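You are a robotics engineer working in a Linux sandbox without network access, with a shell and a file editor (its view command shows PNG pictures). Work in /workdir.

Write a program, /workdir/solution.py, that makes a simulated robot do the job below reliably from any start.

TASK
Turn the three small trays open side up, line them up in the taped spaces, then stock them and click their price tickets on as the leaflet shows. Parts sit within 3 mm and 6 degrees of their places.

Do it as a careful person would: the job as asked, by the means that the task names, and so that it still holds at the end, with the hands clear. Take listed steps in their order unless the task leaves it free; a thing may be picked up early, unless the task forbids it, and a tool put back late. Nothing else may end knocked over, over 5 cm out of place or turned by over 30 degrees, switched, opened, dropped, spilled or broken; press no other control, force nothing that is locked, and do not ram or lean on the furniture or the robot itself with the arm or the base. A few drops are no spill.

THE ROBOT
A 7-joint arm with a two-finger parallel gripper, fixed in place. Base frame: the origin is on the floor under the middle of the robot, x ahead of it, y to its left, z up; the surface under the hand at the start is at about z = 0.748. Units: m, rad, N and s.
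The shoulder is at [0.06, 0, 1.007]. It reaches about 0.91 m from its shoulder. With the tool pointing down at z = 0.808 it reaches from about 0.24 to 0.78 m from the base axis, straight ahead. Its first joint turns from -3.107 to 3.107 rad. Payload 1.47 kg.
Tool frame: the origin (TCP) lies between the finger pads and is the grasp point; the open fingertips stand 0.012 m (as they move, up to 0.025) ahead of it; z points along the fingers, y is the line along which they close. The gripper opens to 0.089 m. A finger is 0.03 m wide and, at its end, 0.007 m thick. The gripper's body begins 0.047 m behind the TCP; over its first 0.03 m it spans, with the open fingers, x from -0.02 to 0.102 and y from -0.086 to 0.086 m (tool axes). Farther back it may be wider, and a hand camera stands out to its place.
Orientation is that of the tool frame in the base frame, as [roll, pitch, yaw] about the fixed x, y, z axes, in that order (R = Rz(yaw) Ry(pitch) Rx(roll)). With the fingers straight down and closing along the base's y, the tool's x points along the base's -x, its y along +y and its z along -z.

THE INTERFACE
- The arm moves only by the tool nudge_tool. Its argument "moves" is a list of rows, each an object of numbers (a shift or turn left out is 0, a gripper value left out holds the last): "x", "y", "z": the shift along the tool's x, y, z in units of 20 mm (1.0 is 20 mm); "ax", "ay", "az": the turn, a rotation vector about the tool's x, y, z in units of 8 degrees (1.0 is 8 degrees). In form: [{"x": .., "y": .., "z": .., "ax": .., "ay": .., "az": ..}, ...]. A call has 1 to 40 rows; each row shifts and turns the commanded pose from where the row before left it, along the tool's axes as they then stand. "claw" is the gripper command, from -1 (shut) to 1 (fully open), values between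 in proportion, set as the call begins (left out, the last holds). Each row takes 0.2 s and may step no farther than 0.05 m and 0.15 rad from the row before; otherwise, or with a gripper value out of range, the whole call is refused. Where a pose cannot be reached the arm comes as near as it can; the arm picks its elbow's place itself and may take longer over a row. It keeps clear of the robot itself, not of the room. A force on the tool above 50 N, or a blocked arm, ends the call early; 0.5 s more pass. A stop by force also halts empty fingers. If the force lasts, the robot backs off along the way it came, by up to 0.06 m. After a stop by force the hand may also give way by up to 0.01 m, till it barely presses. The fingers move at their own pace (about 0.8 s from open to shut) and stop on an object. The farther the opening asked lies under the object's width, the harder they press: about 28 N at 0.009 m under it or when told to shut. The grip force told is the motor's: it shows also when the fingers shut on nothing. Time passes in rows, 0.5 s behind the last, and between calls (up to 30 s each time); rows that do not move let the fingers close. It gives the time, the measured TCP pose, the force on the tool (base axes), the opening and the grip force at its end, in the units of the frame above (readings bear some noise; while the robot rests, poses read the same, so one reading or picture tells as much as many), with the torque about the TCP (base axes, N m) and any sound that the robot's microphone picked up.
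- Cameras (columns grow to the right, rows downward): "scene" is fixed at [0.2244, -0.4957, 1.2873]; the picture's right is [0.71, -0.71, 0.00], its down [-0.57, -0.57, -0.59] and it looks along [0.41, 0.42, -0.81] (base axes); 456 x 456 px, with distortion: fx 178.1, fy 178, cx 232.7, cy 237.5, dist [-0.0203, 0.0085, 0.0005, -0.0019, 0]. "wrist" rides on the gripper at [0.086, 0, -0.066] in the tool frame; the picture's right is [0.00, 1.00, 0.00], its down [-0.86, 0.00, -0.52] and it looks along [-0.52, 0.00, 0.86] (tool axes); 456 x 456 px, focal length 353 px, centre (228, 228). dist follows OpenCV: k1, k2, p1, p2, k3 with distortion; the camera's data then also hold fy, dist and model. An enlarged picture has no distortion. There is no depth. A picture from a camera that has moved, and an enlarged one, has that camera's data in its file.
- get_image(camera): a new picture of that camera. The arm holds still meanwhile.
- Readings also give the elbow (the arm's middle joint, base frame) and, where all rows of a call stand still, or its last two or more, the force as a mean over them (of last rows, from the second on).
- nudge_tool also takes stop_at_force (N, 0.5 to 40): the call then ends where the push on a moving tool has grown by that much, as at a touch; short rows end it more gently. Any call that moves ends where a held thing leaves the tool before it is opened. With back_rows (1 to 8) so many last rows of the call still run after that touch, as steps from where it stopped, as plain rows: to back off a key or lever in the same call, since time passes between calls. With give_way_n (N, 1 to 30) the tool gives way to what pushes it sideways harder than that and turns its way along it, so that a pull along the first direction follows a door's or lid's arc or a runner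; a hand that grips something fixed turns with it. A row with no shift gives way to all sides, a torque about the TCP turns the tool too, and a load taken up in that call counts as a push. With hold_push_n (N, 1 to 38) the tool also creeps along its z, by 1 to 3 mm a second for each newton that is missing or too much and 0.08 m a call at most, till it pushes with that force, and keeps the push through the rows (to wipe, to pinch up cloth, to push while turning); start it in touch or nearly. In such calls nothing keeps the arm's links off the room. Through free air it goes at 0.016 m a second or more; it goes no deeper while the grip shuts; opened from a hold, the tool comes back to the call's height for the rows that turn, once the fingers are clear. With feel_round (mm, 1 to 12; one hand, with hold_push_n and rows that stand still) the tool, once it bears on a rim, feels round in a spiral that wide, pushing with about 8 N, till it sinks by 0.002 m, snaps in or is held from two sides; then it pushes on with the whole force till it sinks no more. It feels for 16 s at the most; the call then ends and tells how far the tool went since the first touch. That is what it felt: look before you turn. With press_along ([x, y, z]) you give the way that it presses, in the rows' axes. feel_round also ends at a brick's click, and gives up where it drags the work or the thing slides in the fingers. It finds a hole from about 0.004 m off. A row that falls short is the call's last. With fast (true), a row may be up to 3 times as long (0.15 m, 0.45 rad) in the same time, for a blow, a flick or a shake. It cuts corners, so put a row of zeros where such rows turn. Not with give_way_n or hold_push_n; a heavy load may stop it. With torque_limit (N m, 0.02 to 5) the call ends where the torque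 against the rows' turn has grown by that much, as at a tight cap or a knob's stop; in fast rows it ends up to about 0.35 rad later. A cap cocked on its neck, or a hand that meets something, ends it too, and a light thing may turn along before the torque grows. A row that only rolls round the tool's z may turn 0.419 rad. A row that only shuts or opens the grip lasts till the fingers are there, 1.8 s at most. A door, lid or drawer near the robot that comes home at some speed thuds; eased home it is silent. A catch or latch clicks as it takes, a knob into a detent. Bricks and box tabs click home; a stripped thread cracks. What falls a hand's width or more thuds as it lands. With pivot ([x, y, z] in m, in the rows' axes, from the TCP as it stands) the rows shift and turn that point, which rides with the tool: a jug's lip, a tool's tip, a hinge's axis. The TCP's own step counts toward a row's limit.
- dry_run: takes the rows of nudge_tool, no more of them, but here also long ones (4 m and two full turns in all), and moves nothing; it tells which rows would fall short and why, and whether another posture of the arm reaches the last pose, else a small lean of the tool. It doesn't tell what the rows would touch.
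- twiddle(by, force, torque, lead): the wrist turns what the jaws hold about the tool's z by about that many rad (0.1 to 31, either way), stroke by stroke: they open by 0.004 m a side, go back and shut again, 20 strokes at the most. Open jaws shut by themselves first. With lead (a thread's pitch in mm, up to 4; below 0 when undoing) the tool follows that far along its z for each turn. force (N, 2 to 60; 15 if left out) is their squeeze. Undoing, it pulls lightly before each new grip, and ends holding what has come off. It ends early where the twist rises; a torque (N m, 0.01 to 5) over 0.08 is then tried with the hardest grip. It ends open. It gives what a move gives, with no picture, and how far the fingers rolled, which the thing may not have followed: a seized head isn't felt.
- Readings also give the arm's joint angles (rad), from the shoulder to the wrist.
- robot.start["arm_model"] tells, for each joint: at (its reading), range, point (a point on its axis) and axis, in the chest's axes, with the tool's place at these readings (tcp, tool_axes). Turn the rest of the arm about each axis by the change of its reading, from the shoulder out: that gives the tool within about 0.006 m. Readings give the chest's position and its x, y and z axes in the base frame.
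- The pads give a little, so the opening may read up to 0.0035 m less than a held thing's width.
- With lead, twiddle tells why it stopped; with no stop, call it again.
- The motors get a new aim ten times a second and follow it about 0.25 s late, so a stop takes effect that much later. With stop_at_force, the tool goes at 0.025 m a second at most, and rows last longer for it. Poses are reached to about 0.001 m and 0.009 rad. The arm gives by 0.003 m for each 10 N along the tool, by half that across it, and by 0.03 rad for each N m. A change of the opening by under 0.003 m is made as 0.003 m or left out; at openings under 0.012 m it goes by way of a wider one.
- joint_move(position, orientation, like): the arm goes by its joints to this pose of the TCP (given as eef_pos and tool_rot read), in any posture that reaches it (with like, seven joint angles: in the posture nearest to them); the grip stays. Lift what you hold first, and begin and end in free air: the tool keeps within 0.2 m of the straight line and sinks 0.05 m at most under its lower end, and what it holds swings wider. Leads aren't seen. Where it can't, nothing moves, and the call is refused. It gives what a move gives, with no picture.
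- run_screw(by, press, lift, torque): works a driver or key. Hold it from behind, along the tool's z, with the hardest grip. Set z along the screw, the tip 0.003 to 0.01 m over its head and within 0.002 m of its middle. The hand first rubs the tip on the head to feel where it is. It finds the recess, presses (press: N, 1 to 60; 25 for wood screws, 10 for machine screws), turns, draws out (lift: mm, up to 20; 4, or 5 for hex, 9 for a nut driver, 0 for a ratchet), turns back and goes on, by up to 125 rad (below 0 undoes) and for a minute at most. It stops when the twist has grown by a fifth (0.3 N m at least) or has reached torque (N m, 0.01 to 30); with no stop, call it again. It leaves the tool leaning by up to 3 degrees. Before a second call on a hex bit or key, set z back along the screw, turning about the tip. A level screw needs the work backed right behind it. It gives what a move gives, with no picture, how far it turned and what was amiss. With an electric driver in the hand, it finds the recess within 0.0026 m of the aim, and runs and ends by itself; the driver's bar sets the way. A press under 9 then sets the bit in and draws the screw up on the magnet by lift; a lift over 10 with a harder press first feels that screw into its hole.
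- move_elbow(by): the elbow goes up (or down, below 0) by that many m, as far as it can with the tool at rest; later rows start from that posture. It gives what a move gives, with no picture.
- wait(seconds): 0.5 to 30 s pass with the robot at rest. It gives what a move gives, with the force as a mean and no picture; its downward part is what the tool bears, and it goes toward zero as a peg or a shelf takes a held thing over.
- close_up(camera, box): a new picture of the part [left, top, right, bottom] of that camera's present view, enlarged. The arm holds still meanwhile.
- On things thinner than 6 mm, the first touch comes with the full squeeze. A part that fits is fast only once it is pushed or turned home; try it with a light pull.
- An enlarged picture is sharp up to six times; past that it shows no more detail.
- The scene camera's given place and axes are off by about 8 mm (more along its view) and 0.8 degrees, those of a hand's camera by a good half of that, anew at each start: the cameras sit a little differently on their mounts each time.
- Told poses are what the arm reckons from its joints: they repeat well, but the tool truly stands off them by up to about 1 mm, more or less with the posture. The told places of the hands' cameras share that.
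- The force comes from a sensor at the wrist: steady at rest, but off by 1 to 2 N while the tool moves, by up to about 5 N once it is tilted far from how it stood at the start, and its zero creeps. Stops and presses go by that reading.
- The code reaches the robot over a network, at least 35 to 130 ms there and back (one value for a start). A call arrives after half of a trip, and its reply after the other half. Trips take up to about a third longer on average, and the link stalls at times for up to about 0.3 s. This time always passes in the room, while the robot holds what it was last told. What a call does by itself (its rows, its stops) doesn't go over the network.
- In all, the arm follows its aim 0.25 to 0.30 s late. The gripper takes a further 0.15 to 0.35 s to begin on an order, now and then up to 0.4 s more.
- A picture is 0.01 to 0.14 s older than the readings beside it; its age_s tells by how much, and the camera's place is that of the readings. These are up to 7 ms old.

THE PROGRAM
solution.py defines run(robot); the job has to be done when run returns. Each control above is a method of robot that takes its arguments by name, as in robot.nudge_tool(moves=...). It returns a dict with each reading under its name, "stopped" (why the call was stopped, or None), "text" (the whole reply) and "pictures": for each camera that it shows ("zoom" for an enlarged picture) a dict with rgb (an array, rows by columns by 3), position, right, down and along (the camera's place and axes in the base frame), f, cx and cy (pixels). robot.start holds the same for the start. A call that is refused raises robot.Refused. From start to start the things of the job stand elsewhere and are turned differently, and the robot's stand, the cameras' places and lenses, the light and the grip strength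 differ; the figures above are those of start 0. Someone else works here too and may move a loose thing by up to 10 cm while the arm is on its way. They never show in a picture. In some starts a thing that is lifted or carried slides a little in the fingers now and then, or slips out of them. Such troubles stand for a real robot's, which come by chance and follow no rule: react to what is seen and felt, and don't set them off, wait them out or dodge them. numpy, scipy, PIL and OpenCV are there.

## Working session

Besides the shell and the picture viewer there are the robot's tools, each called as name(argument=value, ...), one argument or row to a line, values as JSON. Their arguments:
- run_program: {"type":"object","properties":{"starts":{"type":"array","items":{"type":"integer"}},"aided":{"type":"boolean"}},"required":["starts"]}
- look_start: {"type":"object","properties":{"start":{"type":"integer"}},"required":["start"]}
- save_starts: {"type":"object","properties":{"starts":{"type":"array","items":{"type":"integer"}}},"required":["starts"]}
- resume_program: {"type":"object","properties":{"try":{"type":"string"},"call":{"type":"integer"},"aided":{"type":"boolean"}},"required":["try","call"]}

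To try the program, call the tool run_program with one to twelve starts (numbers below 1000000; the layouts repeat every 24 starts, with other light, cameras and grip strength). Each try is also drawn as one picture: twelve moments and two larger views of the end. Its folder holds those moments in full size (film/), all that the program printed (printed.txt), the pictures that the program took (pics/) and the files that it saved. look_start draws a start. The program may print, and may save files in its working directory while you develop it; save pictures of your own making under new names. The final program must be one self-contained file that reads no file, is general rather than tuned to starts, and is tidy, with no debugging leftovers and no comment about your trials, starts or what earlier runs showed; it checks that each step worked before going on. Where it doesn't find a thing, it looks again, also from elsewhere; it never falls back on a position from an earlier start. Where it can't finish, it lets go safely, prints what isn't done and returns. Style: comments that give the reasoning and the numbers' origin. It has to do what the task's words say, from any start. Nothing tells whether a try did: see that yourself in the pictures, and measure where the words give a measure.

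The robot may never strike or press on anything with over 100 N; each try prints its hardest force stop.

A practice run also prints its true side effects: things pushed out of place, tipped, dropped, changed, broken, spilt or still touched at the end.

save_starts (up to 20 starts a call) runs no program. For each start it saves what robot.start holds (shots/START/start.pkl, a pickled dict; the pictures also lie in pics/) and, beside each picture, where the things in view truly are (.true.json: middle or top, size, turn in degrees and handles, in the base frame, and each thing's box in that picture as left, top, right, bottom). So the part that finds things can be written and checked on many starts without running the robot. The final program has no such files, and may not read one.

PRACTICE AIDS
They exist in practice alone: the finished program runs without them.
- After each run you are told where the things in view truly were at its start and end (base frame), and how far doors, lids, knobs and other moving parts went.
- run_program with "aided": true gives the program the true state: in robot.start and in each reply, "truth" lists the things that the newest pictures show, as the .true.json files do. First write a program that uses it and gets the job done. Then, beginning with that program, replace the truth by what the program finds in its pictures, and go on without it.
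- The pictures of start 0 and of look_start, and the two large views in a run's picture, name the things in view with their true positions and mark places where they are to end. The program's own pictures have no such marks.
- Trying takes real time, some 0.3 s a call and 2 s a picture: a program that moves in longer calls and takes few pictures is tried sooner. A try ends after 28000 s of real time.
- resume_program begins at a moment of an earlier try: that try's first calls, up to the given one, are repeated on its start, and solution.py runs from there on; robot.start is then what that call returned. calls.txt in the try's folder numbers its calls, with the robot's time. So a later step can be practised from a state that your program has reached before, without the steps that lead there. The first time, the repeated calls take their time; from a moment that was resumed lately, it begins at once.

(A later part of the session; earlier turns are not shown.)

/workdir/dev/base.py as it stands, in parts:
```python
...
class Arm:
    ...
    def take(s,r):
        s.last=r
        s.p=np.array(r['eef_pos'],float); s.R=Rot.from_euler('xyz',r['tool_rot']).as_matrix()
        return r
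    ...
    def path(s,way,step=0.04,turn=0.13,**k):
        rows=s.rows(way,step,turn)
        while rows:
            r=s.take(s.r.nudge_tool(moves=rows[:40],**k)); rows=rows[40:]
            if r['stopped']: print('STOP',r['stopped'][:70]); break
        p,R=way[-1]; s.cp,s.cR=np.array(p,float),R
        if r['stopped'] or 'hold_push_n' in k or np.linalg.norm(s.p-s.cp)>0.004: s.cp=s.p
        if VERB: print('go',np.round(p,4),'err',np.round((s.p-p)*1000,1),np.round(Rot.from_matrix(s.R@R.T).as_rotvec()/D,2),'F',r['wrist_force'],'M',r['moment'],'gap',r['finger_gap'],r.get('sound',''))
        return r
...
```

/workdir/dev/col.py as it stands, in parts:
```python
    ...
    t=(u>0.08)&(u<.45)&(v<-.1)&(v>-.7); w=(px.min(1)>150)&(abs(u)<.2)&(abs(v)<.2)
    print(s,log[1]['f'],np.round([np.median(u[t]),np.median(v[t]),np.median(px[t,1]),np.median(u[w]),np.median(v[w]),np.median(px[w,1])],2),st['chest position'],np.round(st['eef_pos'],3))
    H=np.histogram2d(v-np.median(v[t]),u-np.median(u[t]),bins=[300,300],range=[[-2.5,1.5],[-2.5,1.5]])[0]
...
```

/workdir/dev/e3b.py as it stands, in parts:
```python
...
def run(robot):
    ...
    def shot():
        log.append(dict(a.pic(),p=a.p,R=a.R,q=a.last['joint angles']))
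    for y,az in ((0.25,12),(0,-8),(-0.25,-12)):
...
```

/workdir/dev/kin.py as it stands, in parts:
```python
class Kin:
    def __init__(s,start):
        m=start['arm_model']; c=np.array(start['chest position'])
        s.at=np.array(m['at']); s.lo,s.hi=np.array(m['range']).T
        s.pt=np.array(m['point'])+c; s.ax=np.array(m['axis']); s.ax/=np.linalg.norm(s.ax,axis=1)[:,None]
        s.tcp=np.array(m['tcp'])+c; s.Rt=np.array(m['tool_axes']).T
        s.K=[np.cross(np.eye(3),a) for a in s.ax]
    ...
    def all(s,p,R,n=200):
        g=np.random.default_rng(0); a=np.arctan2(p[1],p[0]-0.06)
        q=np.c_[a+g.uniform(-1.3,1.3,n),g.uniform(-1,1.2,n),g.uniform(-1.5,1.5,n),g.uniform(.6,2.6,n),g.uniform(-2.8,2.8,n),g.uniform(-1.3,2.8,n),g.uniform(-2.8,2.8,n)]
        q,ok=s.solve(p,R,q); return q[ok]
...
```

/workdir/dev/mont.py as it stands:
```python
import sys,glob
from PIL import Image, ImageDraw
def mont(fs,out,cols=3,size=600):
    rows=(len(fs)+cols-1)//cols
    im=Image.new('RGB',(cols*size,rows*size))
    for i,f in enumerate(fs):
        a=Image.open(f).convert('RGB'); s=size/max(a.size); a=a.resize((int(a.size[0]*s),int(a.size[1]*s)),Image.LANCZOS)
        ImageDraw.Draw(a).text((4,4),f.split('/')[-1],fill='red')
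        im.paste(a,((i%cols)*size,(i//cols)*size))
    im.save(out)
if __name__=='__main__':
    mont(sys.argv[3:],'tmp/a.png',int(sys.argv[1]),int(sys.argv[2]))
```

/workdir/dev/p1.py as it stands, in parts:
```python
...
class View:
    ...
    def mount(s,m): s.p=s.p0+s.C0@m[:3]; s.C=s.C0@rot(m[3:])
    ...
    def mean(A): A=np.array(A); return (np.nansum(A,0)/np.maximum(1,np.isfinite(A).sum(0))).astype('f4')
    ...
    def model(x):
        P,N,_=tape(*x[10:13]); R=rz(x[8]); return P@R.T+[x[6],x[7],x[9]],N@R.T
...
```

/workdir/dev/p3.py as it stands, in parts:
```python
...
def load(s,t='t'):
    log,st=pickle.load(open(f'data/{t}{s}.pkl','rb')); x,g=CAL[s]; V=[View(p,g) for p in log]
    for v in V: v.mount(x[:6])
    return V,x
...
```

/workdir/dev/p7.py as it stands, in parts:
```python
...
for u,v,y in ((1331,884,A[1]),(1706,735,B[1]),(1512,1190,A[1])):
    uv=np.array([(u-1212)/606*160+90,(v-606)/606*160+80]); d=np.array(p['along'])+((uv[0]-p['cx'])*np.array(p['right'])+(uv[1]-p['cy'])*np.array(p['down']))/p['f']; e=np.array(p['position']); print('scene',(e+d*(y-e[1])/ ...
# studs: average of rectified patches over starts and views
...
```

```bash
cd /workdir; mkdir -p old; cp src/*.py old/; cat > src/a_head.py <<'E'
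"""Sets up the tray display: turns three trays over into their taped spaces, stocks them with
cartons and clicks the price tickets on.

Every step looks with the hand camera, acts, and looks again; it is repeated until the picture
shows it done. Units are m, rad and N, in the robot's base frame unless a comment says otherwise.
"""
from dataclasses import dataclass, replace
from functools import cached_property, lru_cache
from itertools import product

import cv2
import numpy as np
from scipy.ndimage import gaussian_filter1d
from scipy.optimize import least_squares
from scipy.spatial.transform import Rotation

DEG = np.pi / 180
X, Y, Z = np.eye(3)

# The plate. Sizes were measured with the hand camera, the places of the parts on the leaflet's
# "from above" panel. The plate's frame lies on its top, in the middle of the middle space, with x
# away from the shopper (the robot) and y to the left.
PLATE_TOP = 0.755                   # first guess only: the height is measured with the tape
PLATE_THICK = 0.015
PLATE_HALF = (0.130, 0.440)
PLATE_MIDDLE = -0.014
TAPE_HALF = (0.086, 0.114)          # to the middle of the 5 mm tape
TAPE_THICK = 0.0007
SPACE_PITCH = 0.238
STUD_X = -0.1243
STUD_HEIGHT = 0.010
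BENCH_X, BENCH_Y = (-0.185, 0.50), 0.600            # its left end stands against a wall
SPACES = {"green": 1, "yellow": 0, "blue": -1}      # from left to right, as on the leaflet
CARTON_PITCH = 0.058

# The parts and the leaflet, measured with the hand camera.
CARTON = {"green": (0.090, 0.042, 0.040), "yellow": (0.095, 0.040, 0.055),
          "blue": (0.100, 0.040, 0.046)}
TRAY_RIM = (0.0821, 0.1124, 0.0378)                 # half width, half length, corner radius
TRAY_BASE = (0.0717, 0.1014, 0.0275)
TRAY_FILLET = 0.0117
TRAY_HEIGHT = 0.0603                # over the handles, on which a tray stands when upside down
HANDLE = 0.014                      # they rise so far above the rim
TRAY_FLOOR = 0.003
TICKET_LENGTH, TICKET_HEIGHT, CARD = 0.070, 0.050, 0.004
FOOT_WIDTH, FOOT_HEIGHT = 0.020, 0.008
# A lying ticket rests on the edge of its foot and the top of its card.
LYING = np.arctan2((FOOT_WIDTH - CARD) / 2, TICKET_HEIGHT - FOOT_HEIGHT)
LEAFLET_HALF, LEAFLET_LENGTH, LEAFLET_LEAN = 0.210, 0.300, 28 * DEG

# The hand camera in the tool frame, and how far it looks back from the tool's z.
CAMERA = np.array([0.086, 0.0, -0.066])
CAMERA_TILT = np.arctan2(0.517, 0.856)
OPEN = 0.0887


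class Trouble(Exception):
    """A step didn't go as planned. Whoever catches this backs off, looks again and retries."""


# ---------------------------------------------------------------------------------- geometry

def turn(vector):
    return cv2.Rodrigues(np.asarray(vector, float))[0]


def pose(place=(0, 0, 0), axes=None):
    """A frame as a 4 x 4 matrix."""
    T = np.eye(4)
    T[:3, 3] = place
    if axes is not None:
        T[:3, :3] = axes
    return T


def flat(x, y, z, yaw=0.0):
    return pose((x, y, z), turn(Z * yaw))


def spun(vector):
    return pose(axes=turn(vector))


def tool_pose(place, y, z):
    return pose(place, np.column_stack([np.cross(y, z), y, z]))


def shifted(T, by):
    return pose(by) @ T


def inverse(T):
    return pose(-T[:3, 3] @ T[:3, :3], T[:3, :3].T)


def apply(T, points):
    return np.asarray(points) @ T[:3, :3].T + T[:3, 3]


def yaw_of(T):
    return np.arctan2(T[1, 0], T[0, 0])


def heading(yaw):
    return np.array([np.cos(yaw), np.sin(yaw), 0.0])


def wrap(angle, period=2 * np.pi):
    return (angle + period / 2) % period - period / 2


def twist(A, B):
    """The turn from A to B as a rotation vector in A's axes."""
    return Rotation.from_matrix(A[:3, :3].T @ B[:3, :3]).as_rotvec()


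def apart(A, B):
    return np.linalg.norm(A[:3, 3] - B[:3, 3])


def between(A, B, count):
    """So many evenly spaced poses from A to B, both included."""
    way, spin = (B - A)[:3, 3], twist(A, B)
    return np.array([pose(A[:3, 3] + part * way, A[:3, :3] @ turn(part * spin))
                     for part in np.linspace(0, 1, count)])


def unit(v):
    return v / (np.linalg.norm(v, axis=-1, keepdims=True) + 1e-12)


class Solid:
    """A set of boxes: their frames and half sizes."""
    SIGNS = np.array(list(product((-1, 1), repeat=3)))

    def __init__(self, frames=(), halves=()):
        self.frames, self.halves = np.reshape(frames, (-1, 4, 4)), np.reshape(halves, (-1, 3))

    @staticmethod
    def of(*spans):
        """From pairs of opposite corners."""
        low, high = np.array(spans, float).transpose(1, 0, 2)
        return Solid([pose(middle) for middle in (low + high) / 2], np.abs(high - low) / 2)

    def __add__(self, other):
        return Solid(np.vstack([self.frames, other.frames]), np.vstack([self.halves, other.halves]))

    def moved(self, poses):
        """A copy at a pose, or one at each of several."""
        poses = np.reshape(poses, (-1, 1, 4, 4))
        return Solid(poses @ self.frames, np.tile(self.halves, (len(poses), 1)))

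    def corners(self):
        return [apply(T, self.SIGNS * half) for T, half in zip(self.frames, self.halves)]

    def local(self, points):
        """The points in each box's frame."""
        return (points - self.frames[:, None, :3, 3]) @ self.frames[:, :3, :3]

    def hides(self, eye, points):
        """Whether a box stands between the eye and each point."""
        start = self.local(eye[None])
        way = self.local(points) - start + 1e-12
        ends = np.array([(side * self.halves[:, None] - start) / way for side in (-1, 1)])
        enter, leave = ends.min(0).max(-1), ends.max(0).min(-1)
        return ((enter < leave) & (enter < 1) & (leave > 0)).any(0)

    def spacing(self, other, limit=0.03):
        """The least gap between the two (below zero where they overlap), up to `limit`. For each
        pair of boxes it is the widest gap along any of their 15 separating axes."""
        outside = np.abs(other.local(self.frames[:, :3, 3])) - other.halves[:, None]
        near = np.linalg.norm(np.maximum(outside, 0), axis=2) - np.linalg.norm(self.halves, axis=1)
        j, i = np.nonzero(near < limit)
        if not len(i):
            return limit
        back = self.frames[i, :3, :3].transpose(0, 2, 1)
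        R, t = back @ other.frames[j, :3, :3], back @ (other.frames[j] - self.frames[i])[:, :3, 3:]
        a, b, size = self.halves[i][:, :, None], other.halves[j][:, None], np.abs(R)
        u, v = [1, 2, 0], [2, 0, 1]
        edges = (np.abs(t[:, v] * R[:, u] - t[:, u] * R[:, v]) - a[:, u] * size[:, v]
                 - a[:, v] * size[:, u] - b[..., u] * size[..., v] - b[..., v] * size[..., u])
        edges = np.where(size < 0.999, edges / np.sqrt(np.maximum(1 - R ** 2, 1e-3)), -1)
        mine = np.abs(t) - a - (size * b).sum(2, keepdims=True)
        theirs = np.abs((t * R).sum(1)) - b[:, 0] - (size * a).sum(1)
        gaps = np.max([edges.max((1, 2)), mine.max((1, 2)), theirs.max(1)], axis=0)
        return min(limit, gaps.min())


def fingertip(gap):
    """How far the fingertips stand ahead of the TCP: they swing on links of 55 mm."""
    return np.sqrt(0.055 ** 2 - (gap / 2 - 0.0089) ** 2) - 0.030


@lru_cache(maxsize=None)
def fingers(gap):
    """Both fingers in the tool frame: thin tip, pad with its backing, link and knuckle."""
    y, z = gap / 2, fingertip(gap)
    knuckle = 0.057 + 0.33 * gap
    parts = [(0.015, y, y + 0.007, z, z - 0.0085), (0.015, y, y + 0.0125, z - 0.0085, z - 0.036),
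             (0.011, y + 0.004, y + 0.023, z - 0.030, z - 0.048),
             (0.015, y + 0.004, y + 0.034, z - 0.048, z - 0.062),
             (0.015, 0.020, knuckle, z - 0.062, -0.095)]
    return Solid.of(*[((-x, side * y0, z0), (x, side * y1, z1))
                      for side in (-1, 1) for x, y0, y1, z0, z1 in parts])


@lru_cache(maxsize=None)
def hand(gap):
    """The fingers, the gripper's nose and body, the plug on its back, the camera and its stalk."""
    return fingers(gap) + Solid.of(((-0.020, -0.035, -0.047), (0.020, 0.035, -0.077)),
                                   ((-0.038, -0.052, -0.077), (0.038, 0.052, -0.150)),
                                   ((-0.043, -0.043, -0.150), (0.043, 0.043, -0.270)),
                                   ((-0.062, -0.022, -0.080), (-0.038, 0.022, -0.135)),
                                   ((0.070, -0.016, -0.054), (0.104, 0.016, -0.095)),
                                   ((0.038, -0.008, -0.080), (0.090, 0.008, -0.140)))


E
cat > src/b_vision.py <<'E'
# ------------------------------------------------------------------------------------ seeing

def sample(image, uv):
    """The image's values at pixel places (a pixel's middle is at +0.5); NaN outside."""
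    uv = (uv - 0.5).astype(np.float32)
    return cv2.remap(image, uv[..., 0], uv[..., 1], cv2.INTER_LINEAR, borderValue=(np.nan,) * 3)


def ramp(value, low, high):
    return np.clip((value - low) / (high - low), 0, 1)


def mean_of(values, axis=0):
    """The mean of the values that aren't NaN; 0 where there are none."""
    return np.nansum(values, axis) / np.maximum(np.isfinite(values).sum(axis), 1)


def slope(values, blur=4):
    """The change for each pixel along profiles that are sampled every quarter pixel."""
    return 4 * gaussian_filter1d(values, blur, axis=1, order=1, mode="nearest", truncate=2.5)


def disc(radius):
    return cv2.getStructuringElement(cv2.MORPH_ELLIPSE, (2 * max(round(radius), 1) + 1,) * 2)


class View:
    """A picture of the hand camera. `mount` (shift and turn in the camera's axes) corrects the
    camera's told place, `gain` its colour cast; `screen` is a solid that hides what is behind."""

    def __init__(self, picture, screen, gain, mount):
        self.rgb = (picture["rgb"] * gain).astype(np.float32)
        axes = np.column_stack([picture[k] for k in ("right", "down", "along")])
        self.told = pose(picture["position"], Rotation.from_matrix(axes).as_matrix())
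        self.focal, self.centre = picture["f"], np.array([picture["cx"], picture["cy"]])
        self.screen = screen
        self.remount(mount)

    def remount(self, mount):
        self.frame = self.told @ pose(mount[:3], turn(mount[3:]))
        self.eye = self.frame[:3, 3]

    def project(self, points):
        d = (points - self.eye) @ self.frame[:3, :3]
        return self.centre + self.focal * d[..., :2] / np.maximum(d[..., 2:], 0.005)

    def on_level(self, uv, z):
        way = self.frame[:3, :3] @ np.r_[(uv - self.centre) / self.focal, 1]
        return self.eye + way * (z - self.eye[2]) / min(way[2], -0.01)

    def pixel(self, point):
        """A pixel's size at that point."""
        return max((point - self.eye) @ self.frame[:3, 2], 0.05) / self.focal

    def draw(self, parts, size=None, origin=0, shrink=1):
        """The outline of convex parts (each an array of points), filled."""
        mask = np.zeros(size or self.rgb.shape[:2], np.uint8)
        for points in parts:
            uv = np.clip((self.project(points) - origin) / shrink - 0.5, -2000, 2000)
            cv2.fillConvexPoly(mask, cv2.convexHull(np.int32(np.round(uv * 8))), 1, shift=3)
        return mask

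    @cached_property
    def clear(self):
        """1 where the screen doesn't hide the view; 4 px are added for the blur."""
        return 1 - cv2.dilate(self.draw(self.screen.corners()), disc(4)).astype(np.float32)

    def at(self, image, points):
        """An image's values at a 2D array of points; NaN where they can't be seen."""
        uv = self.project(points)
        return np.where(sample(self.clear, uv) > 0.5, sample(image, uv), np.nan)

    @cached_property
    def masks(self):
        """How surely each pixel belongs to a kind of surface, from 0 to 1. The measures are
        ratios, so shade doesn't matter. The bench reads up to 0.14 as yellow and the plate up
        to 0.17 as blue; the parts read 0.5 or more, and about 0.3 under a lamp's sheen."""
        soft = cv2.GaussianBlur(self.rgb, (0, 0), 0.8)
        (r, g, b), bright = soft.transpose(2, 0, 1), soft.max(2) + 15
        green = ramp((g - np.maximum(r, b)) / bright, 0.06, 0.22)
        yellow = ramp((g - b - np.abs(r - 1.08 * g)) / bright, 0.18, 0.34) * (1 - green)
        blue = ramp((b - g) / bright, 0.19, 0.31) * (b > r)
        pale = ramp(soft.min(2) / bright, 0.72, 0.82)
        return {"green": green, "yellow": yellow, "blue": blue, "pale": pale,
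                "bench": ramp((r - b) / bright, 0.04, 0.20)}

    @cached_property
    def patches(self):
        """The masks of the parts' colours with the print filled in: holes of up to 25 cm2,
        unless the bench shows through them."""
        area = self.pixel(self.on_level(self.centre, PLATE_TOP)) ** 2
        patches = {}
        for colour in SPACES:
            mask = np.uint8(self.masks[colour] > 0.5)
            rings, tree = cv2.findContours(mask, cv2.RETR_CCOMP, cv2.CHAIN_APPROX_SIMPLE)
            holes = [ring for i, ring in enumerate(rings)
                     if tree[0, i, 3] >= 0 and cv2.contourArea(ring) * area < 0.0025]
            filled = cv2.drawContours(np.zeros_like(mask), holes, -1, 1, -1)
            patches[colour] = np.maximum(self.masks[colour], filled * (self.masks["bench"] < 0.9))
        return patches

    def across(self, image, points, along, outward, reach):
        """Profiles of an image across edges, in steps of a quarter pixel, `reach` pixels to both
        sides. Gives the profiles, their pixel places and the edges' normals in the picture."""
        uv = self.project(points)
        normal = unit(self.project(points + 1e-3 * along) - uv)[:, ::-1] * (1, -1)
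        side = ((self.project(points + 1e-3 * outward) - uv) * normal).sum(1)
        normal *= np.where(side < 0, -1, 1)[:, None]
        steps = np.arange(-round(4 * reach), round(4 * reach) + 1) / 4
        places = uv[:, None] + steps[:, None] * normal[:, None]
        values = sample(image, places)
        values[~(sample(self.clear, places) > 0.5)] = np.nan
        return values, places, normal


# A ticket in its body's frame: on the underside of its foot, with z up the card.
TICKET = Solid.of(((-FOOT_WIDTH / 2, -TICKET_LENGTH / 2, 0),
                   (FOOT_WIDTH / 2, TICKET_LENGTH / 2, FOOT_HEIGHT)),
                  ((-CARD / 2, -TICKET_LENGTH / 2, FOOT_HEIGHT),
                   (CARD / 2, TICKET_LENGTH / 2, TICKET_HEIGHT)))
LAID = pose((-TICKET_HEIGHT / 2, 0, FOOT_WIDTH / 2 * np.cos(LYING) + FOOT_HEIGHT * np.sin(LYING)),
            turn(Y * (np.pi / 2 + LYING)))


def tray_hull():
    """Points on an upright tray's outside: rounded rectangles at the rim and round the fillet."""
    rings = [(*TRAY_RIM, TRAY_HEIGHT - HANDLE - down) for down in (0.001, 0.003)]
    for angle in np.linspace(0, np.pi / 2, 4):
        rings.append((*(np.array(TRAY_BASE) - TRAY_FILLET * (1 - np.cos(angle))),
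                      TRAY_FILLET * (1 - np.sin(angle))))
    angles = np.repeat(np.arange(4), 8) * np.pi / 2 + np.tile(np.linspace(0, np.pi / 2, 8), 4)
    arc = np.c_[np.cos(angles), np.sin(angles)]
    corner = np.repeat([(1, 1), (-1, 1), (-1, -1), (1, -1)], 8, axis=0)
    return np.vstack([np.c_[corner * (a - r, b - r) + r * arc, np.full(32, z)]
                      for a, b, r, z in rings])


def tray_walls():
    """An upright tray as boxes: floor, long walls, and short walls with their handles."""
    (a, b, _), rim = TRAY_RIM, TRAY_HEIGHT - HANDLE
    spans = [((-a, -b, 0), (a, b, TRAY_FLOOR))]
    for side in (-1, 1):
        spans += [((side * (a - 0.010), -b, 0), (side * a, b, rim)),
                  ((-a, side * (b - 0.010), 0), (a, side * b, rim)),
                  ((-0.045, side * (b - 0.005), rim), (0.045, side * b, TRAY_HEIGHT))]
    return Solid.of(*spans)


TRAY_HULL, TRAY_WALLS = tray_hull(), tray_walls()


@dataclass(eq=False)
class Thing:
    """A carton, ticket or tray. Its frame lies on the surface that it rests on. x is the long
    way of a carton; a standing ticket's faces look along x, a lying one's card points along x."""
    kind: str
    colour: str
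    state: str          # "up" as it is to end; else "lying" (a ticket) or "down" (a tray)
    frame: np.ndarray
    quality: float = 0.0

    @property
    def place(self):
        return self.frame[:3, 3]

    @property
    def body(self):
        """The frame that is fixed in the thing: the same as `frame` while it stands up."""
        if self.state == "down":
            return self.frame @ pose(Z * TRAY_HEIGHT, turn(Y * np.pi))
        return self.frame @ LAID if self.state == "lying" else self.frame

    @cached_property
    def shape(self):
        """In the body's frame."""
        if self.kind != "carton":
            return TICKET if self.kind == "ticket" else TRAY_WALLS
        length, width, height = CARTON[self.colour]
        return Solid.of(((-length / 2, -width / 2, 0), (length / 2, width / 2, height)))

    @cached_property
    def solid(self):
        return self.shape.moved(self.body)

    def parts(self):
        """Convex parts, each as points."""
        return [apply(self.body, TRAY_HULL)] if self.kind == "tray" else self.solid.corners()

    def outline(self, view):
        """Points on the outline as that view sees it, 3 px apart, with their edges' directions
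        and outward directions."""
        found = []
        for points in self.parts():
            uv = np.clip(view.project(points), -2000, 2000)
            ring = cv2.convexHull(uv.astype(np.float32), returnPoints=False).ravel()
            ends = np.roll(ring, -1)
            marks = np.r_[0, np.cumsum(np.linalg.norm(uv[ends] - uv[ring], axis=1))]
            edge, part = np.divmod(np.interp(np.arange(1.5, marks[-1], 3), marks,
                                             np.arange(len(marks))), 1)
            start, way = points[ring][np.int32(edge)], (points[ends] - points[ring])[np.int32(edge)]
            at = start + part[:, None] * way
            found.append(np.stack([at, unit(way), unit(at - points.mean(0))], 1))
        at, along, outward = np.vstack(found).transpose(1, 0, 2)
        keep = np.ones(len(at), bool)
        if self.kind == "ticket":       # drop what lies against the ticket's other part
            normal = unit(np.cross(at - view.eye, along))
            beside = at + 0.0003 * normal * np.sign((normal * outward).sum(1))[:, None]
            keep = ~self.solid.hides(view.eye, beside + 0.5 * (beside - view.eye))
        elif self.kind == "tray":       # the hull leaves the handles out
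            x, y, z = np.abs(apply(inverse(self.body), at)).T
            keep = (x > 0.048) | (y < 0.08) | (z < 0.03)
        return at[keep], along[keep], outward[keep]


def edges_of(thing, view, reach, others):
    """Looks for the thing's outline within `reach` of where it is expected. From afar the edge of
    its colour counts; from near, the steepest step in the picture, which blur doesn't shift.
    Gives the points found, their pixel places and normals, and how many were visible, of all."""
    at, along, outward = thing.outline(view)
    if not len(at):
        return at, np.zeros((0, 2)), np.zeros((0, 2)), 0, 0
    span = max(reach / view.pixel(thing.place), 1.5) + 3
    if thing.kind == "tray":
        values, places, normal = view.across(view.rgb.min(2), at, along, outward, span)
        strength = -slope(values) / 6
    elif reach > 0.002:
        values, places, normal = view.across(view.masks[thing.colour], at, along, outward, span)
        strength = -slope(values) / 0.07
        strength[:, :-8] *= 1 - values[:, 8:]
    else:
        values, places, normal = view.across(view.rgb, at, along, outward, span)
        strength = np.linalg.norm(slope(values), axis=2) / 5
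    strength, places = strength[:, 12:-12], places[:, 12:-12]
    visible = np.isfinite(strength).all(1) & ~others.hides(view.eye, at + 0.002 * Z)
    strength = np.nan_to_num(strength)
    best = (strength * (1 - 0.3 * np.linspace(-1, 1, strength.shape[1]) ** 2)).argmax(1)
    rows = np.arange(len(at))
    found = visible & (strength[rows, best] > 1) & (best > 0) & (best < strength.shape[1] - 1)
    return at[found], places[rows, best][found], normal[found], visible.sum(), len(at)


def refine(thing, views, others=Solid(), reaches=(0.008, 0.005, 0.003, 0.0015, 0.001),
           free=(0, 1, 5)):
    """Fits a thing's frame to its outline. `free` picks from shifts (0-2) and turns (3-5) in its
    own axes. Its quality becomes the share of the visible outline that lies on an edge."""
    for reach in reaches:
        seen = [(view, *edges_of(thing, view, reach, others)) for view in views]
        if sum(len(s[1]) for s in seen) < 12:
            return replace(thing, quality=0.0)
        back = inverse(thing.frame)

        def moved(x):
            step = np.zeros(6)
            step[list(free)] = x
            return thing.frame @ pose(step[:3], turn(step[3:] / 0.04))

        def misses(x):      # in pixels; a weak pull holds what the edges leave free
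            T = moved(x) @ back
            return np.concatenate([((view.project(apply(T, at)) - uv) * normal).sum(1)
                                   for view, at, uv, normal, _, _ in seen] + [x / 0.01])

        scale = max(0.4, reach / views[0].pixel(thing.place) / 4)
        fit = least_squares(misses, np.zeros(len(free)), loss="cauchy", f_scale=scale,
                            x_scale=1e-3, ftol=1e-4)
        thing = replace(thing, frame=moved(fit.x))
    close = max(1.0, 0.0007 / views[0].pixel(thing.place))
    visible = max(sum(s[4] for s in seen), 0.5 * max(s[5] for s in seen))
    return replace(thing, quality=float((np.abs(fit.fun[:-len(free)]) < close).sum() / visible))


def match(thing, view, evidence, reach):
    """Tries the thing at every yaw, within `reach` of its place. The score is the evidence inside
    its outline less that in a 5 mm band around it. Gives the best (score, thing) of each half turn."""
    cell, radius, step = (0.004, 0.16, 6) if thing.kind == "tray" else (0.002, 0.075, 10)
    shrink = max(1, round(cell / view.pixel(thing.place)))
    band = disc(max(2, 0.005 / view.pixel(thing.place) / shrink))
    middle = view.project(thing.place + 0.01 * Z)
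    half, slack = (int(r / view.pixel(thing.place + 0.05 * Z) / shrink) + 1 for r in (radius, reach))
    origin, size = np.round(middle - (half + slack) * shrink), 2 * (half + slack)
    # What is out of sight counts as 0.4: a little against the thing, inside and in the band.
    known = np.float32((evidence - 0.4) * view.clear)
    window = cv2.resize(cv2.warpAffine(known, np.c_[np.eye(2), -origin], (size * shrink,) * 2),
                        (size, size), interpolation=cv2.INTER_AREA)
    best = {}
    for degrees in range(0, 360 if thing.state == "lying" else 180, step):
        parts = replace(thing, frame=flat(*thing.place, degrees * DEG)).parts()
        inside = view.draw(parts, (2 * half,) * 2, origin + slack * shrink, shrink)
        around = cv2.dilate(inside, band) - inside
        kernel = np.float32(inside / max(inside.sum(), 1) - around / max(around.sum(), 1))
        _, top, _, at = cv2.minMaxLoc(cv2.matchTemplate(window, kernel, cv2.TM_CCORR))
        uv = middle + (np.array(at) - slack) * shrink
        place = view.on_level(uv, thing.place[2] + 0.01) - 0.01 * Z
        best[degrees] = (top, replace(thing, frame=flat(*place, degrees * DEG)))
    first = max(best, key=lambda d: best[d][0])
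    return [best[d] for d in (first, (first + 180) % 360) if d in best]


def cover(thing, view, others):
    """Of the thing's outline, filled: the share that the picture can show, and the share of that
    which has the thing's colour."""
    inside = view.draw(thing.parts())
    whole = sum(cv2.contourArea(cv2.convexHull(np.float32(view.project(part))))
                for part in [np.vstack(thing.parts())])
    at = thing.outline(view)[0]
    visible = inside * view.clear
    if not len(at) or visible.sum() < 20:
        return 0.0, 0.0
    share = min(1, visible.sum() / (0.9 * whole)) - others.hides(view.eye, at + 0.002 * Z).mean()
    return share, (view.patches[thing.colour] * visible).sum() / visible.sum()


def identify(colour, place, reach, views, evidence, others):
    """The carton or ticket that best explains a patch of colour in the first view, or None."""
    trials = [trial for kind, state in (("carton", "up"), ("ticket", "lying"), ("ticket", "up"))
              for trial in match(Thing(kind, colour, state, pose(place)), views[0], evidence, reach)]
    top = max(score for score, _ in trials)
    if top < 0.45:
        return None
    fits = [(score, refine(thing, views, others)) for score, thing in trials if score > top - 0.15]
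    thing = max(fits, key=lambda fit: fit[0] + 2 * fit[1].quality)[1]
    return thing if thing.quality > 0.4 else None


# ------------------------------------------------------------ the plate and the camera's mount

def white_balance(pictures):
    """The gains that make the bright, nearly grey pixels (trays and leaflet) grey."""
    pixels = np.vstack([picture["rgb"].reshape(-1, 3) for picture in pictures]).astype(float)
    white = (pixels.min(1) > 140) & (pixels.max(1) < 240) & (np.ptp(pixels, axis=1) < 45)
    cast = np.median(pixels[white], axis=0) if white.sum() > 500 else np.ones(3)
    return cast[1] / cast


def find_plate(views):
    """The plate's frame to within a centimetre, and a score. The pictures are laid on a 4 mm grid
    and searched for the plate's outline (not brown inside, brown outside) and the tape's lines."""
    cell = 0.004
    x, y = np.meshgrid(np.arange(0.1, 0.8, cell), np.arange(-0.9, 0.9, cell), indexing="ij")
    grid = np.stack([x, y, np.full_like(x, PLATE_TOP)], -1)
    brown, yellow = (np.float32(mean_of([view.at(view.masks[name] - 0.5, grid) for view in views]))
                     for name in ("bench", "yellow"))
    yellow -= cv2.blur(yellow, (7, 7))
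    dx, dy = np.meshgrid(np.arange(-60, 61) * cell, np.arange(-130, 131) * cell, indexing="ij")
    best = (-np.inf, None)
    for yaw in np.arange(-15, 16) * DEG:
        u, v = np.cos(yaw) * dx + np.sin(yaw) * dy, np.cos(yaw) * dy - np.sin(yaw) * dx
        out = np.maximum(np.abs(u - PLATE_MIDDLE) - PLATE_HALF[0], np.abs(v) - PLATE_HALF[1])
        border = np.sign(out) * (np.abs(out) < 0.02)
        v = v - np.clip(np.round(v / SPACE_PITCH), -1, 1) * SPACE_PITCH
        lines = np.abs(np.maximum(np.abs(u) - TAPE_HALF[0], np.abs(v) - TAPE_HALF[1])) < 0.003
        score = 2 * sum(cv2.filter2D(image, -1, np.float32(kernel / np.abs(kernel).sum()),
                                     borderType=cv2.BORDER_CONSTANT)
                        for image, kernel in ((brown, border), (yellow, 1.0 * lines)))
        at = np.unravel_index(score.argmax(), score.shape)
        if score[at] > best[0]:
            best = (score[at], flat(*grid[at], yaw))
    return best


def tape_points():
    """Points on the tape's middle lines, the lines' directions, and whether two lines run there,
    10 mm apart, between two spaces."""
    points = [((side * TAPE_HALF[0], k * SPACE_PITCH + y, TAPE_THICK), Y, False)
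              for k in SPACES.values() for side in (-1, 1) for y in np.arange(-0.104, 0.105, 0.008)]
    points += [((x, side * y, TAPE_THICK), X, double) for side in (-1, 1)
               for y, double in ((SPACE_PITCH + TAPE_HALF[1], False), (SPACE_PITCH / 2, True))
               for x in np.arange(-0.076, 0.077, 0.004)]
    return [np.array(column) for column in zip(*points)]


def calibrate(views, plate):
    """Fits the plate's frame and the camera's mount, which is off by up to 10 mm and a degree, to
    the tape as seen from all sides. Gives both and the median miss in pixels."""
    points, along, double = tape_points()
    tints = [view.rgb[..., :2].min(2) - view.rgb[..., 2] for view in views]
    x = np.r_[np.zeros(6), plate[:3, 3], yaw_of(plate)]

    def placed(x):
        for view in views:
            view.remount(x[:6])
        return flat(*x[6:])

    for reach in (0.015, 0.008, 0.004, 0.003, 0.003):
        plate, seen = placed(x), []
        steps = np.arange(-reach - 0.010, reach + 0.010, 0.00025)
        strips = apply(plate, points[:, None] + steps[:, None] * np.cross(along, Z)[:, None])
        for view, tint in zip(views, tints):
            # A line shows as a rise 2.5 mm (10 steps) before its middle and a fall as far behind.
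            uv = view.project(strips)
            profile = sample(tint, uv)
            change = gaussian_filter1d(np.nan_to_num(profile), 3, axis=1, order=1)
            flanks = np.array([np.roll(change, 10, 1), -np.roll(change, -10, 1)])
            flanks = np.vstack([np.where(double[:, None], np.roll(flanks, k, 2), flanks)
                                for k in (-20, 20)])[..., 40:-40]
            best, rows = flanks.sum(0).argmax(1), np.arange(len(points))
            good = (np.isfinite(profile).all(1) & (flanks[:, rows, best].min(0) > 1.2)
                    & (best > 0) & (best < flanks.shape[2] - 1))
            way = view.project(apply(plate, points + 1e-3 * along)) - view.project(apply(plate, points))
            seen.append((view, points[good], uv[rows, best + 40][good],
                         (unit(way)[:, ::-1] * (1, -1))[good]))
        if sum(len(s[1]) for s in seen) < 150:
            return plate, x[:6], np.inf

        def misses(x):      # the mount is held lightly to its told accuracy
            plate = placed(x)
            return np.concatenate([((view.project(apply(plate, at)) - uv) * normal).sum(1)
                                   for view, at, uv, normal in seen] + [x[:3] / 0.013, x[3:6] / 0.03])

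        rough = reach > 0.005
        fit = least_squares(misses, x, loss="soft_l1" if rough else "cauchy",
                            f_scale=1.0 if rough else 0.4, x_scale=0.01)
        x = fit.x
    return placed(x), x[:6], np.median(np.abs(fit.fun))


def find_leaflet(views, plate):
    """The leaflet's frame (the middle of its lower edge, on the bench), or None. It is where
    pale meets brown along the lower edge and up the first 5 cm of both sides."""
    up = np.array([np.sin(LEAFLET_LEAN), 0, np.cos(LEAFLET_LEAN)])
    lower = np.linspace(-1, 1, 21)[:, None] * (LEAFLET_HALF - 0.01) * Y
    sides = [np.linspace(0.01, 0.05, 5)[:, None] * up + side * LEAFLET_HALF * Y for side in (-1, 1)]
    inside = np.vstack([lower + 0.006 * up, sides[0] + 0.005 * Y, sides[1] - 0.005 * Y])
    outside = np.vstack([lower - 0.005 * X, sides[0] - 0.005 * Y, sides[1] + 0.005 * Y])
    best = np.array([0.30, 0.0, 0.0])
    for steps, counts in (((0.008, 0.010, 3 * DEG), (14, 22, 5)), ((0.002, 0.002, DEG), (4, 10, 3))):
        trials = best + np.array(list(product(*[np.arange(-n, n + 1) for n in counts]))) * steps
        frames = plate @ np.array([flat(x, y, -PLATE_THICK, yaw) for x, y, yaw in trials])
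        scores = 0
        for points, name in ((inside, "pale"), (outside, "bench")):
            places = points @ frames[:, :3, :3].transpose(0, 2, 1) + frames[:, None, :3, 3]
            values = mean_of([view.at(view.masks[name], places) for view in views])
            scores = scores + values.mean(1) / 2
        best = trials[scores.argmax()]
    return frames[scores.argmax()] if scores.max() > 0.6 else None


E
cat > dev/lib.py <<'E'
import glob,pickle,time,sys
for f in sorted(glob.glob('/workdir/src/*.py')): exec(compile(open(f).read(),f,'exec'))
np.set_printoptions(precision=2,suppress=True,linewidth=200)
CAL=pickle.load(open('/workdir/data/cal.pkl','rb'))
def loadv(s,t='t',cal=True):
    log,st=pickle.load(open(f'/workdir/data/{t}{s}.pkl','rb')); x,g=CAL[s]; V=[]
    if not cal: g=white_balance(log[1:4])
    for p in log: V.append(View(p,fingers(OPEN).moved(pose(p['p'],p['R'])),g,x[:6]*cal))
    return V,flat(x[6],x[7],x[9]-TAPE_THICK,x[8]),st
def overlay(v,things,k=2):
    im=cv2.resize(np.clip(v.rgb*(0.5+0.5*v.clear[...,None]),0,255).astype('u1'),None,fx=k,fy=k,interpolation=cv2.INTER_CUBIC)
    for t in things:
        if v.pixel(t.place)<=0.05/v.focal: continue
        for u in v.project(t.outline(v)[0])*k: cv2.circle(im,(int(u[0]),int(u[1])),1,(255,0,0),-1)
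        u=v.project(t.place)*k; cv2.putText(im,f'{t.kind[0]}{t.state[0]}{t.quality:.2f}',(int(u[0])-25,int(u[1])),0,.5,(255,0,255),2)
        if t.state=='lying': cv2.line(im,tuple(map(int,u)),tuple(map(int,v.project(t.place+0.03*t.frame[:3,0])*k)),(0,0,0),2)
    return im
def show(ims,cols,f='/workdir/tmp/a.png'):
    ims=list(ims)
    while len(ims)%cols: ims.append(ims[0]*0)
    cv2.imwrite(f,np.vstack([np.hstack(ims[i:i+cols]) for i in range(0,len(ims),cols)])[...,::-1])
E
cat > dev/q1.py <<'E'
exec(open('dev/lib.py').read())
out={}
for s in range(20):
    V,pl,st=loadv(s,cal=False); t0=time.time()
    sc,p=find_plate(V[1:4]); t1=time.time()
    p2,m,e=calibrate(V[1:9],p); t2=time.time()
    for v in V: v.remount(m)
    L=find_leaflet(V[9:14],p2); t3=time.time()
    l=inverse(p2)@L if L is not None else np.eye(4)
    print(s,round(sc,2),(p-pl)[:3,3]*1e3,p2[:3,3]*1e3,round(yaw_of(p2)/DEG,2),round(e,2),l[:2,3]*1e3,round(yaw_of(l)/DEG),np.diff([t0,t1,t2,t3]))
    out[s]=(p2,m,L)
pickle.dump(out,open('data/cal2.pkl','wb'))
E
python dev/q1.py
```

```text
0 1.23 [ 0.4  -6.02 -0.33] [ 399.6  -105.97  755.35] -0.1 0.02 [286.   2.] 2 [0.38 0.29 0.54]
1 1.31 [ 8.41 -2.91 -0.33] [399.59  -5.1  755.33] 0.05 0.16 [282.  38.] -5 [0.41 0.28 0.52]
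2 1.21 [-4.13  0.36  0.4 ] [400.11  -4.38 754.56] -0.03 0.19 [294. -40.] 3 [0.37 0.26 0.5 ]
3 1.3 [ 5.83  1.81 -0.23] [450.16 -53.81 755.23] 0.07 0.03 [286.  -4.] 4 [0.39 0.26 0.48]
4 1.27 [-8.42  1.18  0.83] [400.42  94.81 754.17] 0.05 0.01 [294.   6.] 2 [0.38 0.24 0.49]
5 0.93 [-3.01 -2.36 -0.7 ] [ 399.03 -153.61  755.77] 0.13 0.17 [296.  20.] 1 [0.37 0.26 0.54]
6 1.19 [ 7.04  4.39 -0.42] [400.96  -4.39 755.44] -0.0 0.14 [290.  32.] -2 [0.41 0.25 0.49]
7 1.2 [ 2.13  0.65 -0.45] [ 449.87 -104.65  755.43] -0.01 0.02 [290.  32.] 1 [0.37 0.25 0.48]
8 1.38 [-4.24 -2.91 -0.67] [400.25  94.91 755.7 ] 0.02 0.01 [274.  36.] 1 [0.37 0.29 0.46]
9 1.39 [-3.77  0.21 -0.07] [ 399.78 -104.2   755.08] -0.02 0.03 [282.  32.] 0 [0.36 0.24 0.5 ]
10 1.18 [ 4.57 -1.47 -0.41] [399.42 -54.53 755.38] 0.04 0.0 [282.  44.] -3 [0.35 0.23 0.47]
11 1.42 [1.6  1.68 0.22] [450.41  -5.71 754.94] -0.08 0.04 [280.  -8.] 2 [0.39 0.27 0.51]
12 1.36 [-0.52 -0.15 -1.18] [448.52  -3.84 756.24] 0.12 0.15 [300. -12.] -1 [0.39 0.26 0.5 ]
13 1.1 [-0.66  9.45 -0.23] [400.66  -5.45 755.25] 0.05 0.05 [272.  -4.] 2 [0.37 0.25 0.48]
14 1.22 [3.68 5.29 0.22] [ 400.32 -105.3   754.8 ] 0.0 0.16 [288.   0.] 0 [0.37 0.26 0.48]
15 1.18 [-0.01  2.07 -0.6 ] [400.   -54.08 755.56] 0.11 0.16 [294. -46.] 2 [0.36 0.26 0.48]
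16 1.14 [-3.82 -3.04  0.23] [399.82 195.05 754.78] 0.05 0.01 [300. -22.] 1 [0.39 0.25 0.51]
17 1.39 [ 1.06 -0.9   0.56] [450.94 -55.11 754.42] 0.04 0.16 [294. -16.] 1 [0.37 0.28 0.46]
18 1.43 [-3.42 -0.46 -0.  ] [499.42 -55.57 754.98] 0.03 0.14 [280. -26.] -1 [0.35 0.24 0.46]
19 1.1 [2.4  1.27 0.09] [ 449.61 -105.27  754.91] 0.02 0.13 [290.  16.] -1 [0.37 0.26 0.48]
```

```bash
cd /workdir; cat > src/c_arm.py <<'E'
# ----------------------------------------------------------------------------------- the arm

class Kinematics:
    """The arm's joints, from the model that the robot tells. A posture is seven joint angles."""
    # Elbow up and wrist unrolled, as the arm stands over the bench; the others vary the wrist.
    SEEDS = np.array([(0, 0.1, 0, 1.6, q5, q6, q7) for q7 in (-2.4, -0.8, 0.8, 2.4)
                      for q5, q6 in ((0, 1.4), (-1.1, 1.0), (1.1, 1.0), (0, -0.4))])

    def __init__(self, start):
        model, self.shoulder = start["arm_model"], np.array(start["chest position"])
        self.zero = np.array(model["at"])
        self.low, self.high = np.array(model["range"]).T
        self.points, self.axes = model["point"] + self.shoulder, unit(np.array(model["axis"]))
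        self.tool = pose(model["tcp"] + self.shoulder, np.array(model["tool_axes"]).T)
        self.shoulder = self.points[0]
        self.cross = np.cross(np.eye(3), self.axes[:, None])

    def forward(self, postures):
        """For each posture: the tool's pose, and a point on each joint's axis and its direction."""
        angles = (np.atleast_2d(postures) - self.zero).T[..., None, None]
        steps = np.tile(np.eye(4), angles.shape[:2] + (1, 1))
        steps[..., :3, :3] += (np.sin(angles) * self.cross[:, None]
                               + (1 - np.cos(angles)) * (self.cross @ self.cross)[:, None])
        pivots = self.points[:, None, :, None]
        steps[..., :3, 3:] = pivots - steps[..., :3, :3] @ pivots
        for i in range(1, 7):
            steps[i] = steps[i - 1] @ steps[i]
        points = steps[..., :3, :3] @ pivots + steps[..., :3, 3:]
        axes = steps[..., :3, :3] @ self.axes[:, None, :, None]
        return steps[6] @ self.tool, points[..., 0].swapaxes(0, 1), axes[..., 0].swapaxes(0, 1)

    def in_reach(self, T):
        """The wrist lies 0.247 behind the TCP and 0.076 to any side. Upper arm and forearm add up
        to 0.649, of which 12 mm are kept back: near full stretch the arm moves badly."""
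        x, y, z = apply(inverse(T), self.shoulder)
        return np.hypot(np.hypot(x, y) - 0.076, z + 0.247) < 0.637

    def solve(self, poses, postures):
        """Damped Newton steps from the given postures. Gives postures and which of them arrived."""
        q = np.array(np.atleast_2d(postures), float)
        for _ in range(30):
            tool, points, axes = self.forward(q)
            spin = np.cross(tool[:, :3, :3], poses[..., :3, :3], axis=-2).sum(-1) / 2
            miss = np.c_[poses[..., :3, 3] - tool[:, :3, 3], 0.3 * spin]
            arrived = (np.linalg.norm(miss, axis=1) < 3e-4) & (np.abs(tool - poses).max((1, 2)) < 0.01)
            if arrived.all():
                break
            J = np.concatenate([np.cross(axes, tool[:, None, :3, 3] - points), 0.3 * axes], 2)
            step = (J @ np.linalg.solve(J.swapaxes(1, 2) @ J + 3e-4 * np.eye(6), miss[..., None]))[..., 0]
            step /= np.maximum(1, 2 * np.abs(step).max(1, keepdims=True))
            q = np.clip(q + step, self.low + 0.04, self.high - 0.04)
        return q, arrived

    def postures(self, T, near):
        """The postures that reach a pose, best first: far from the limits, with the elbow up,
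        the wrist little rolled, and not far from `near`."""
        if not self.in_reach(T):
            return []
        seeds = self.SEEDS.copy()
        wrist = apply(T, (0, 0, -0.247)) - self.shoulder
        seeds[:, 0] = np.arctan2(wrist[1], wrist[0])
        q, arrived = self.solve(T, seeds)
        q = q[arrived]
        room = np.minimum(q - self.low, self.high - q)
        cost = (4 * (np.maximum(0, 0.5 - room) ** 2).sum(1) + 0.3 * q[:, 2] ** 2 + 0.1 * q[:, 4] ** 2
                + 0.04 * np.abs(q - near).sum(1))
        kept = []
        for posture in q[np.argsort(cost)]:
            if all(np.abs(posture - other).max() > 1.0 for other in kept):
                kept.append(posture)
        return kept

    def follow(self, posture, poses):
        """The postures along a path that starts near `posture`; None where it can't be followed."""
        path = [posture]
        for T in poses:
            q, arrived = self.solve(T, path[-1])
            if not (self.in_reach(T) and arrived[0]) or np.abs(q[0] - path[-1]).max() > 0.6:
                return None
            path.append(q[0])
        return np.array(path[1:])

    def links(self, postures):
        """Cubes along the arm from the elbow to the last joint; its links are under 0.1 thick."""
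        points = self.forward(postures)[1]
        parts = np.linspace(0, 1, 6)[:, None, None]
        places = np.vstack([points[:, 3] + parts * (points[:, 4] - points[:, 3]), points[None, :, 6]])
        frames = np.tile(np.eye(4), (places.size // 3, 1, 1))
        frames[:, :3, 3] = places.reshape(-1, 3)
        return Solid(frames, np.full((len(frames), 3), 0.05))


class Arm:
    """The robot's controls. `aim` is the commanded pose, from which rows count; `tool` is the
    measured one."""

    def __init__(self, robot):
        self.robot, self.model = robot, Kinematics(robot.start)
        self.read(robot.start)
        self.aim, self.opening = self.tool, OPEN

    def read(self, reply):
        self.tool = pose(reply["eef_pos"], Rotation.from_euler("xyz", reply["tool_rot"]).as_matrix())
        self.posture, self.gap = np.array(reply["joint angles"]), reply["finger_gap"]
        self.force, self.text = np.array(reply["wrist_force"]), reply["text"]
        return reply["stopped"]

    def call(self, control, **arguments):
        try:
            return self.read(control(**arguments))
        except self.robot.Refused as refusal:
            raise Trouble(f"the robot refused a move: {refusal}") from None

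    def rows(self, stops, step):
        """Rows (in units of 20 mm and 8 degrees) along straight lines through the stops. A row
        is at most `step` long, and turns by at most 8 rad for each m of that, or 0.13 rad."""
        rows = []
        for start, stop in zip([self.aim, *stops], stops):
            spin = twist(start, stop)
            count = 1 + int(max(apart(start, stop) / step, np.linalg.norm(spin) / min(8 * step, 0.13)))
            for T in between(start, stop, count + 1)[:-1]:
                shift = (stop - start)[:3, 3] @ T[:3, :3] / 0.02
                values = np.r_[shift, spin / (8 * DEG)] / count
                rows.append(dict(zip(("x", "y", "z", "ax", "ay", "az"), values.tolist())))
        return rows

    def slide(self, *stops, step=0.03, **options):
        """Moves in straight lines. Gives whether a touch that was asked for ended the move."""
        rows, stopped = self.rows(stops, step), None
        while rows and not stopped:
            stopped = self.call(self.robot.nudge_tool, moves=rows[:40], **options)
            rows = rows[40:]
        pressing = "hold_push_n" in options
        short = not pressing and apart(self.tool, stops[-1]) > 0.008
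        self.aim = self.tool if stopped or pressing or short else stops[-1]
        if stopped and "as much as was asked" in stopped:
            return True
        if stopped or short:
            raise Trouble(stopped or "the arm fell short")
        return False

    def swing(self, T, posture):
        """Moves by the joints, through free air."""
        stopped = self.call(self.robot.joint_move, position=T[:3, 3].tolist(), like=posture.tolist(),
                            orientation=Rotation.from_matrix(T[:3, :3]).as_euler("xyz").tolist())
        self.aim = self.tool if stopped else T
        if stopped:
            raise Trouble(stopped)

    def claw(self, opening):
        self.opening = round(opening, 4)
        return float(np.clip(2 * opening / 0.089 - 1, -1, 1))

    def grip(self, opening):
        if round(opening, 4) != self.opening:
            self.call(self.robot.nudge_tool, moves=[{}], claw=self.claw(opening))

    def picture(self):
        return self.robot.get_image(camera="wrist")["pictures"]["wrist"]


E
cat > dev/q2.py <<'E'
exec(open('dev/lib.py').read())
V,pl,st=loadv(3); K=Kinematics(st)
log,_=pickle.load(open('data/t3.pkl','rb'))
for p in log[1:]:
    T=pose(p['p'],p['R']); F=K.forward(np.array(p['q']))[0][0]; t0=time.time(); Q=K.postures(T,np.zeros(7))
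    print((F-T)[:3,3]*1e3,np.array(p['q']),len(Q),Q[0] if Q else None,round(time.time()-t0,3))
E
python dev/q2.py; grep -h -o "stopped in row.*" runs/*/printed.txt | sort | uniq -c | sort -rn | head
```

```text
[ 0.37 -0.09 -0.07] [ 0.58 -0.3   0.01  1.93 -0.23  1.02  0.45] 2 [ 0.49 -0.31  0.08  1.93 -0.19  1.01  0.42] 0.007
[ 0.04  0.84 -0.57] [ 0.04 -0.53  0.01  2.12 -0.11  1.02  0.23] 2 [-0.02 -0.53  0.05  2.12 -0.07  1.02  0.2 ] 0.006
[0.32 0.64 0.14] [-0.56 -0.3  -0.02  1.93  0.21  1.02 -0.44] 2 [-0.49 -0.3  -0.08  1.93  0.19  1.02 -0.42] 0.006
[ 0.16  0.45 -0.46] [ 0.08  0.16  0.01  2.   -0.65  1.38  2.26] 4 [ 0.09  0.16 -0.01  2.   -0.65  1.38  2.26] 0.005
[ 0.1  -0.02  0.25] [-0.35  0.16 -0.04  1.9   0.01  1.08 -0.05] 2 [-0.38  0.16 -0.02  1.9   0.01  1.08 -0.05] 0.006
[ 0.24 -0.03 -0.2 ] [ 0.19  0.06 -0.    2.03 -0.01  1.05 -0.16] 3 [ 0.17  0.06  0.02  2.03 -0.01  1.05 -0.16] 0.006
[0.43 0.3  0.07] [-0.3   0.22  0.    1.9   0.55  1.51 -2.4 ] 2 [-0.3   0.22 -0.01  1.9   0.55  1.52 -2.4 ] 0.006
[ 0.25  0.1  -0.01] [-0.31 -0.35  0.06  2.5   0.42  0.79 -1.13] 2 [-0.2  -0.35 -0.05  2.51  0.37  0.77 -1.09] 0.006
[ 0.3  -0.21  0.42] [ 0.66  0.12 -0.01  1.88 -0.47  0.55  0.71] 3 [ 0.65  0.12  0.01  1.88 -0.47  0.55  0.72] 0.006
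[ 0.14 -0.25  0.34] [ 0.29 -0.22  0.    2.29 -0.18  0.4   0.25] 3 [ 0.2  -0.22  0.09  2.29 -0.13  0.4   0.21] 0.006
[-0.21 -0.52 -0.37] [-0.13 -0.28 -0.01  2.33  0.32  0.44 -0.46] 2 [-0.   -0.28 -0.13  2.33  0.24  0.43 -0.4 ] 0.006
[ 0.3   0.77 -0.68] [-0.49 -0.03 -0.07  2.04  0.59  0.61 -0.94] 2 [-0.51 -0.03 -0.05  2.04  0.59  0.61 -0.94] 0.006
[-0.24 -0.29 -0.12] [-0.86  0.45 -0.01  1.39  0.61  0.88 -1.05] 1 [-0.87  0.45  0.    1.39  0.61  0.87 -1.05] 0.006
      2 stopped in row 9: the force on the tool changed by as much as was asked; the commanded pose now lies on the row's line, as far along as the tool got
      2 stopped in row 13: the force on the tool changed by as much as was asked; the commanded pose now lies on the row's line, as far along as the tool got
      1 stopped in row 5: the force on the tool changed by as much as was asked; the commanded pose now lies on the row's line, as far along as the tool got
      1 stopped in row 5: the force on the tool changed by as much as was aske
```

```bash
cd /workdir; ls runs/012_start0/pics | tail -12; python dev/mont.py 3 560 $(ls runs/012_start0/pics/*.png | tail -2) runs/018_start8/pics/012_zoom.png
```

```text
097_zoom.json
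097_zoom.png
098_wrist.json
098_wrist.png
101_zoom.json
101_zoom.png
103_zoom.json
103_zoom.png
106_zoom.json
106_zoom.png
110_wrist.json
110_wrist.png
```

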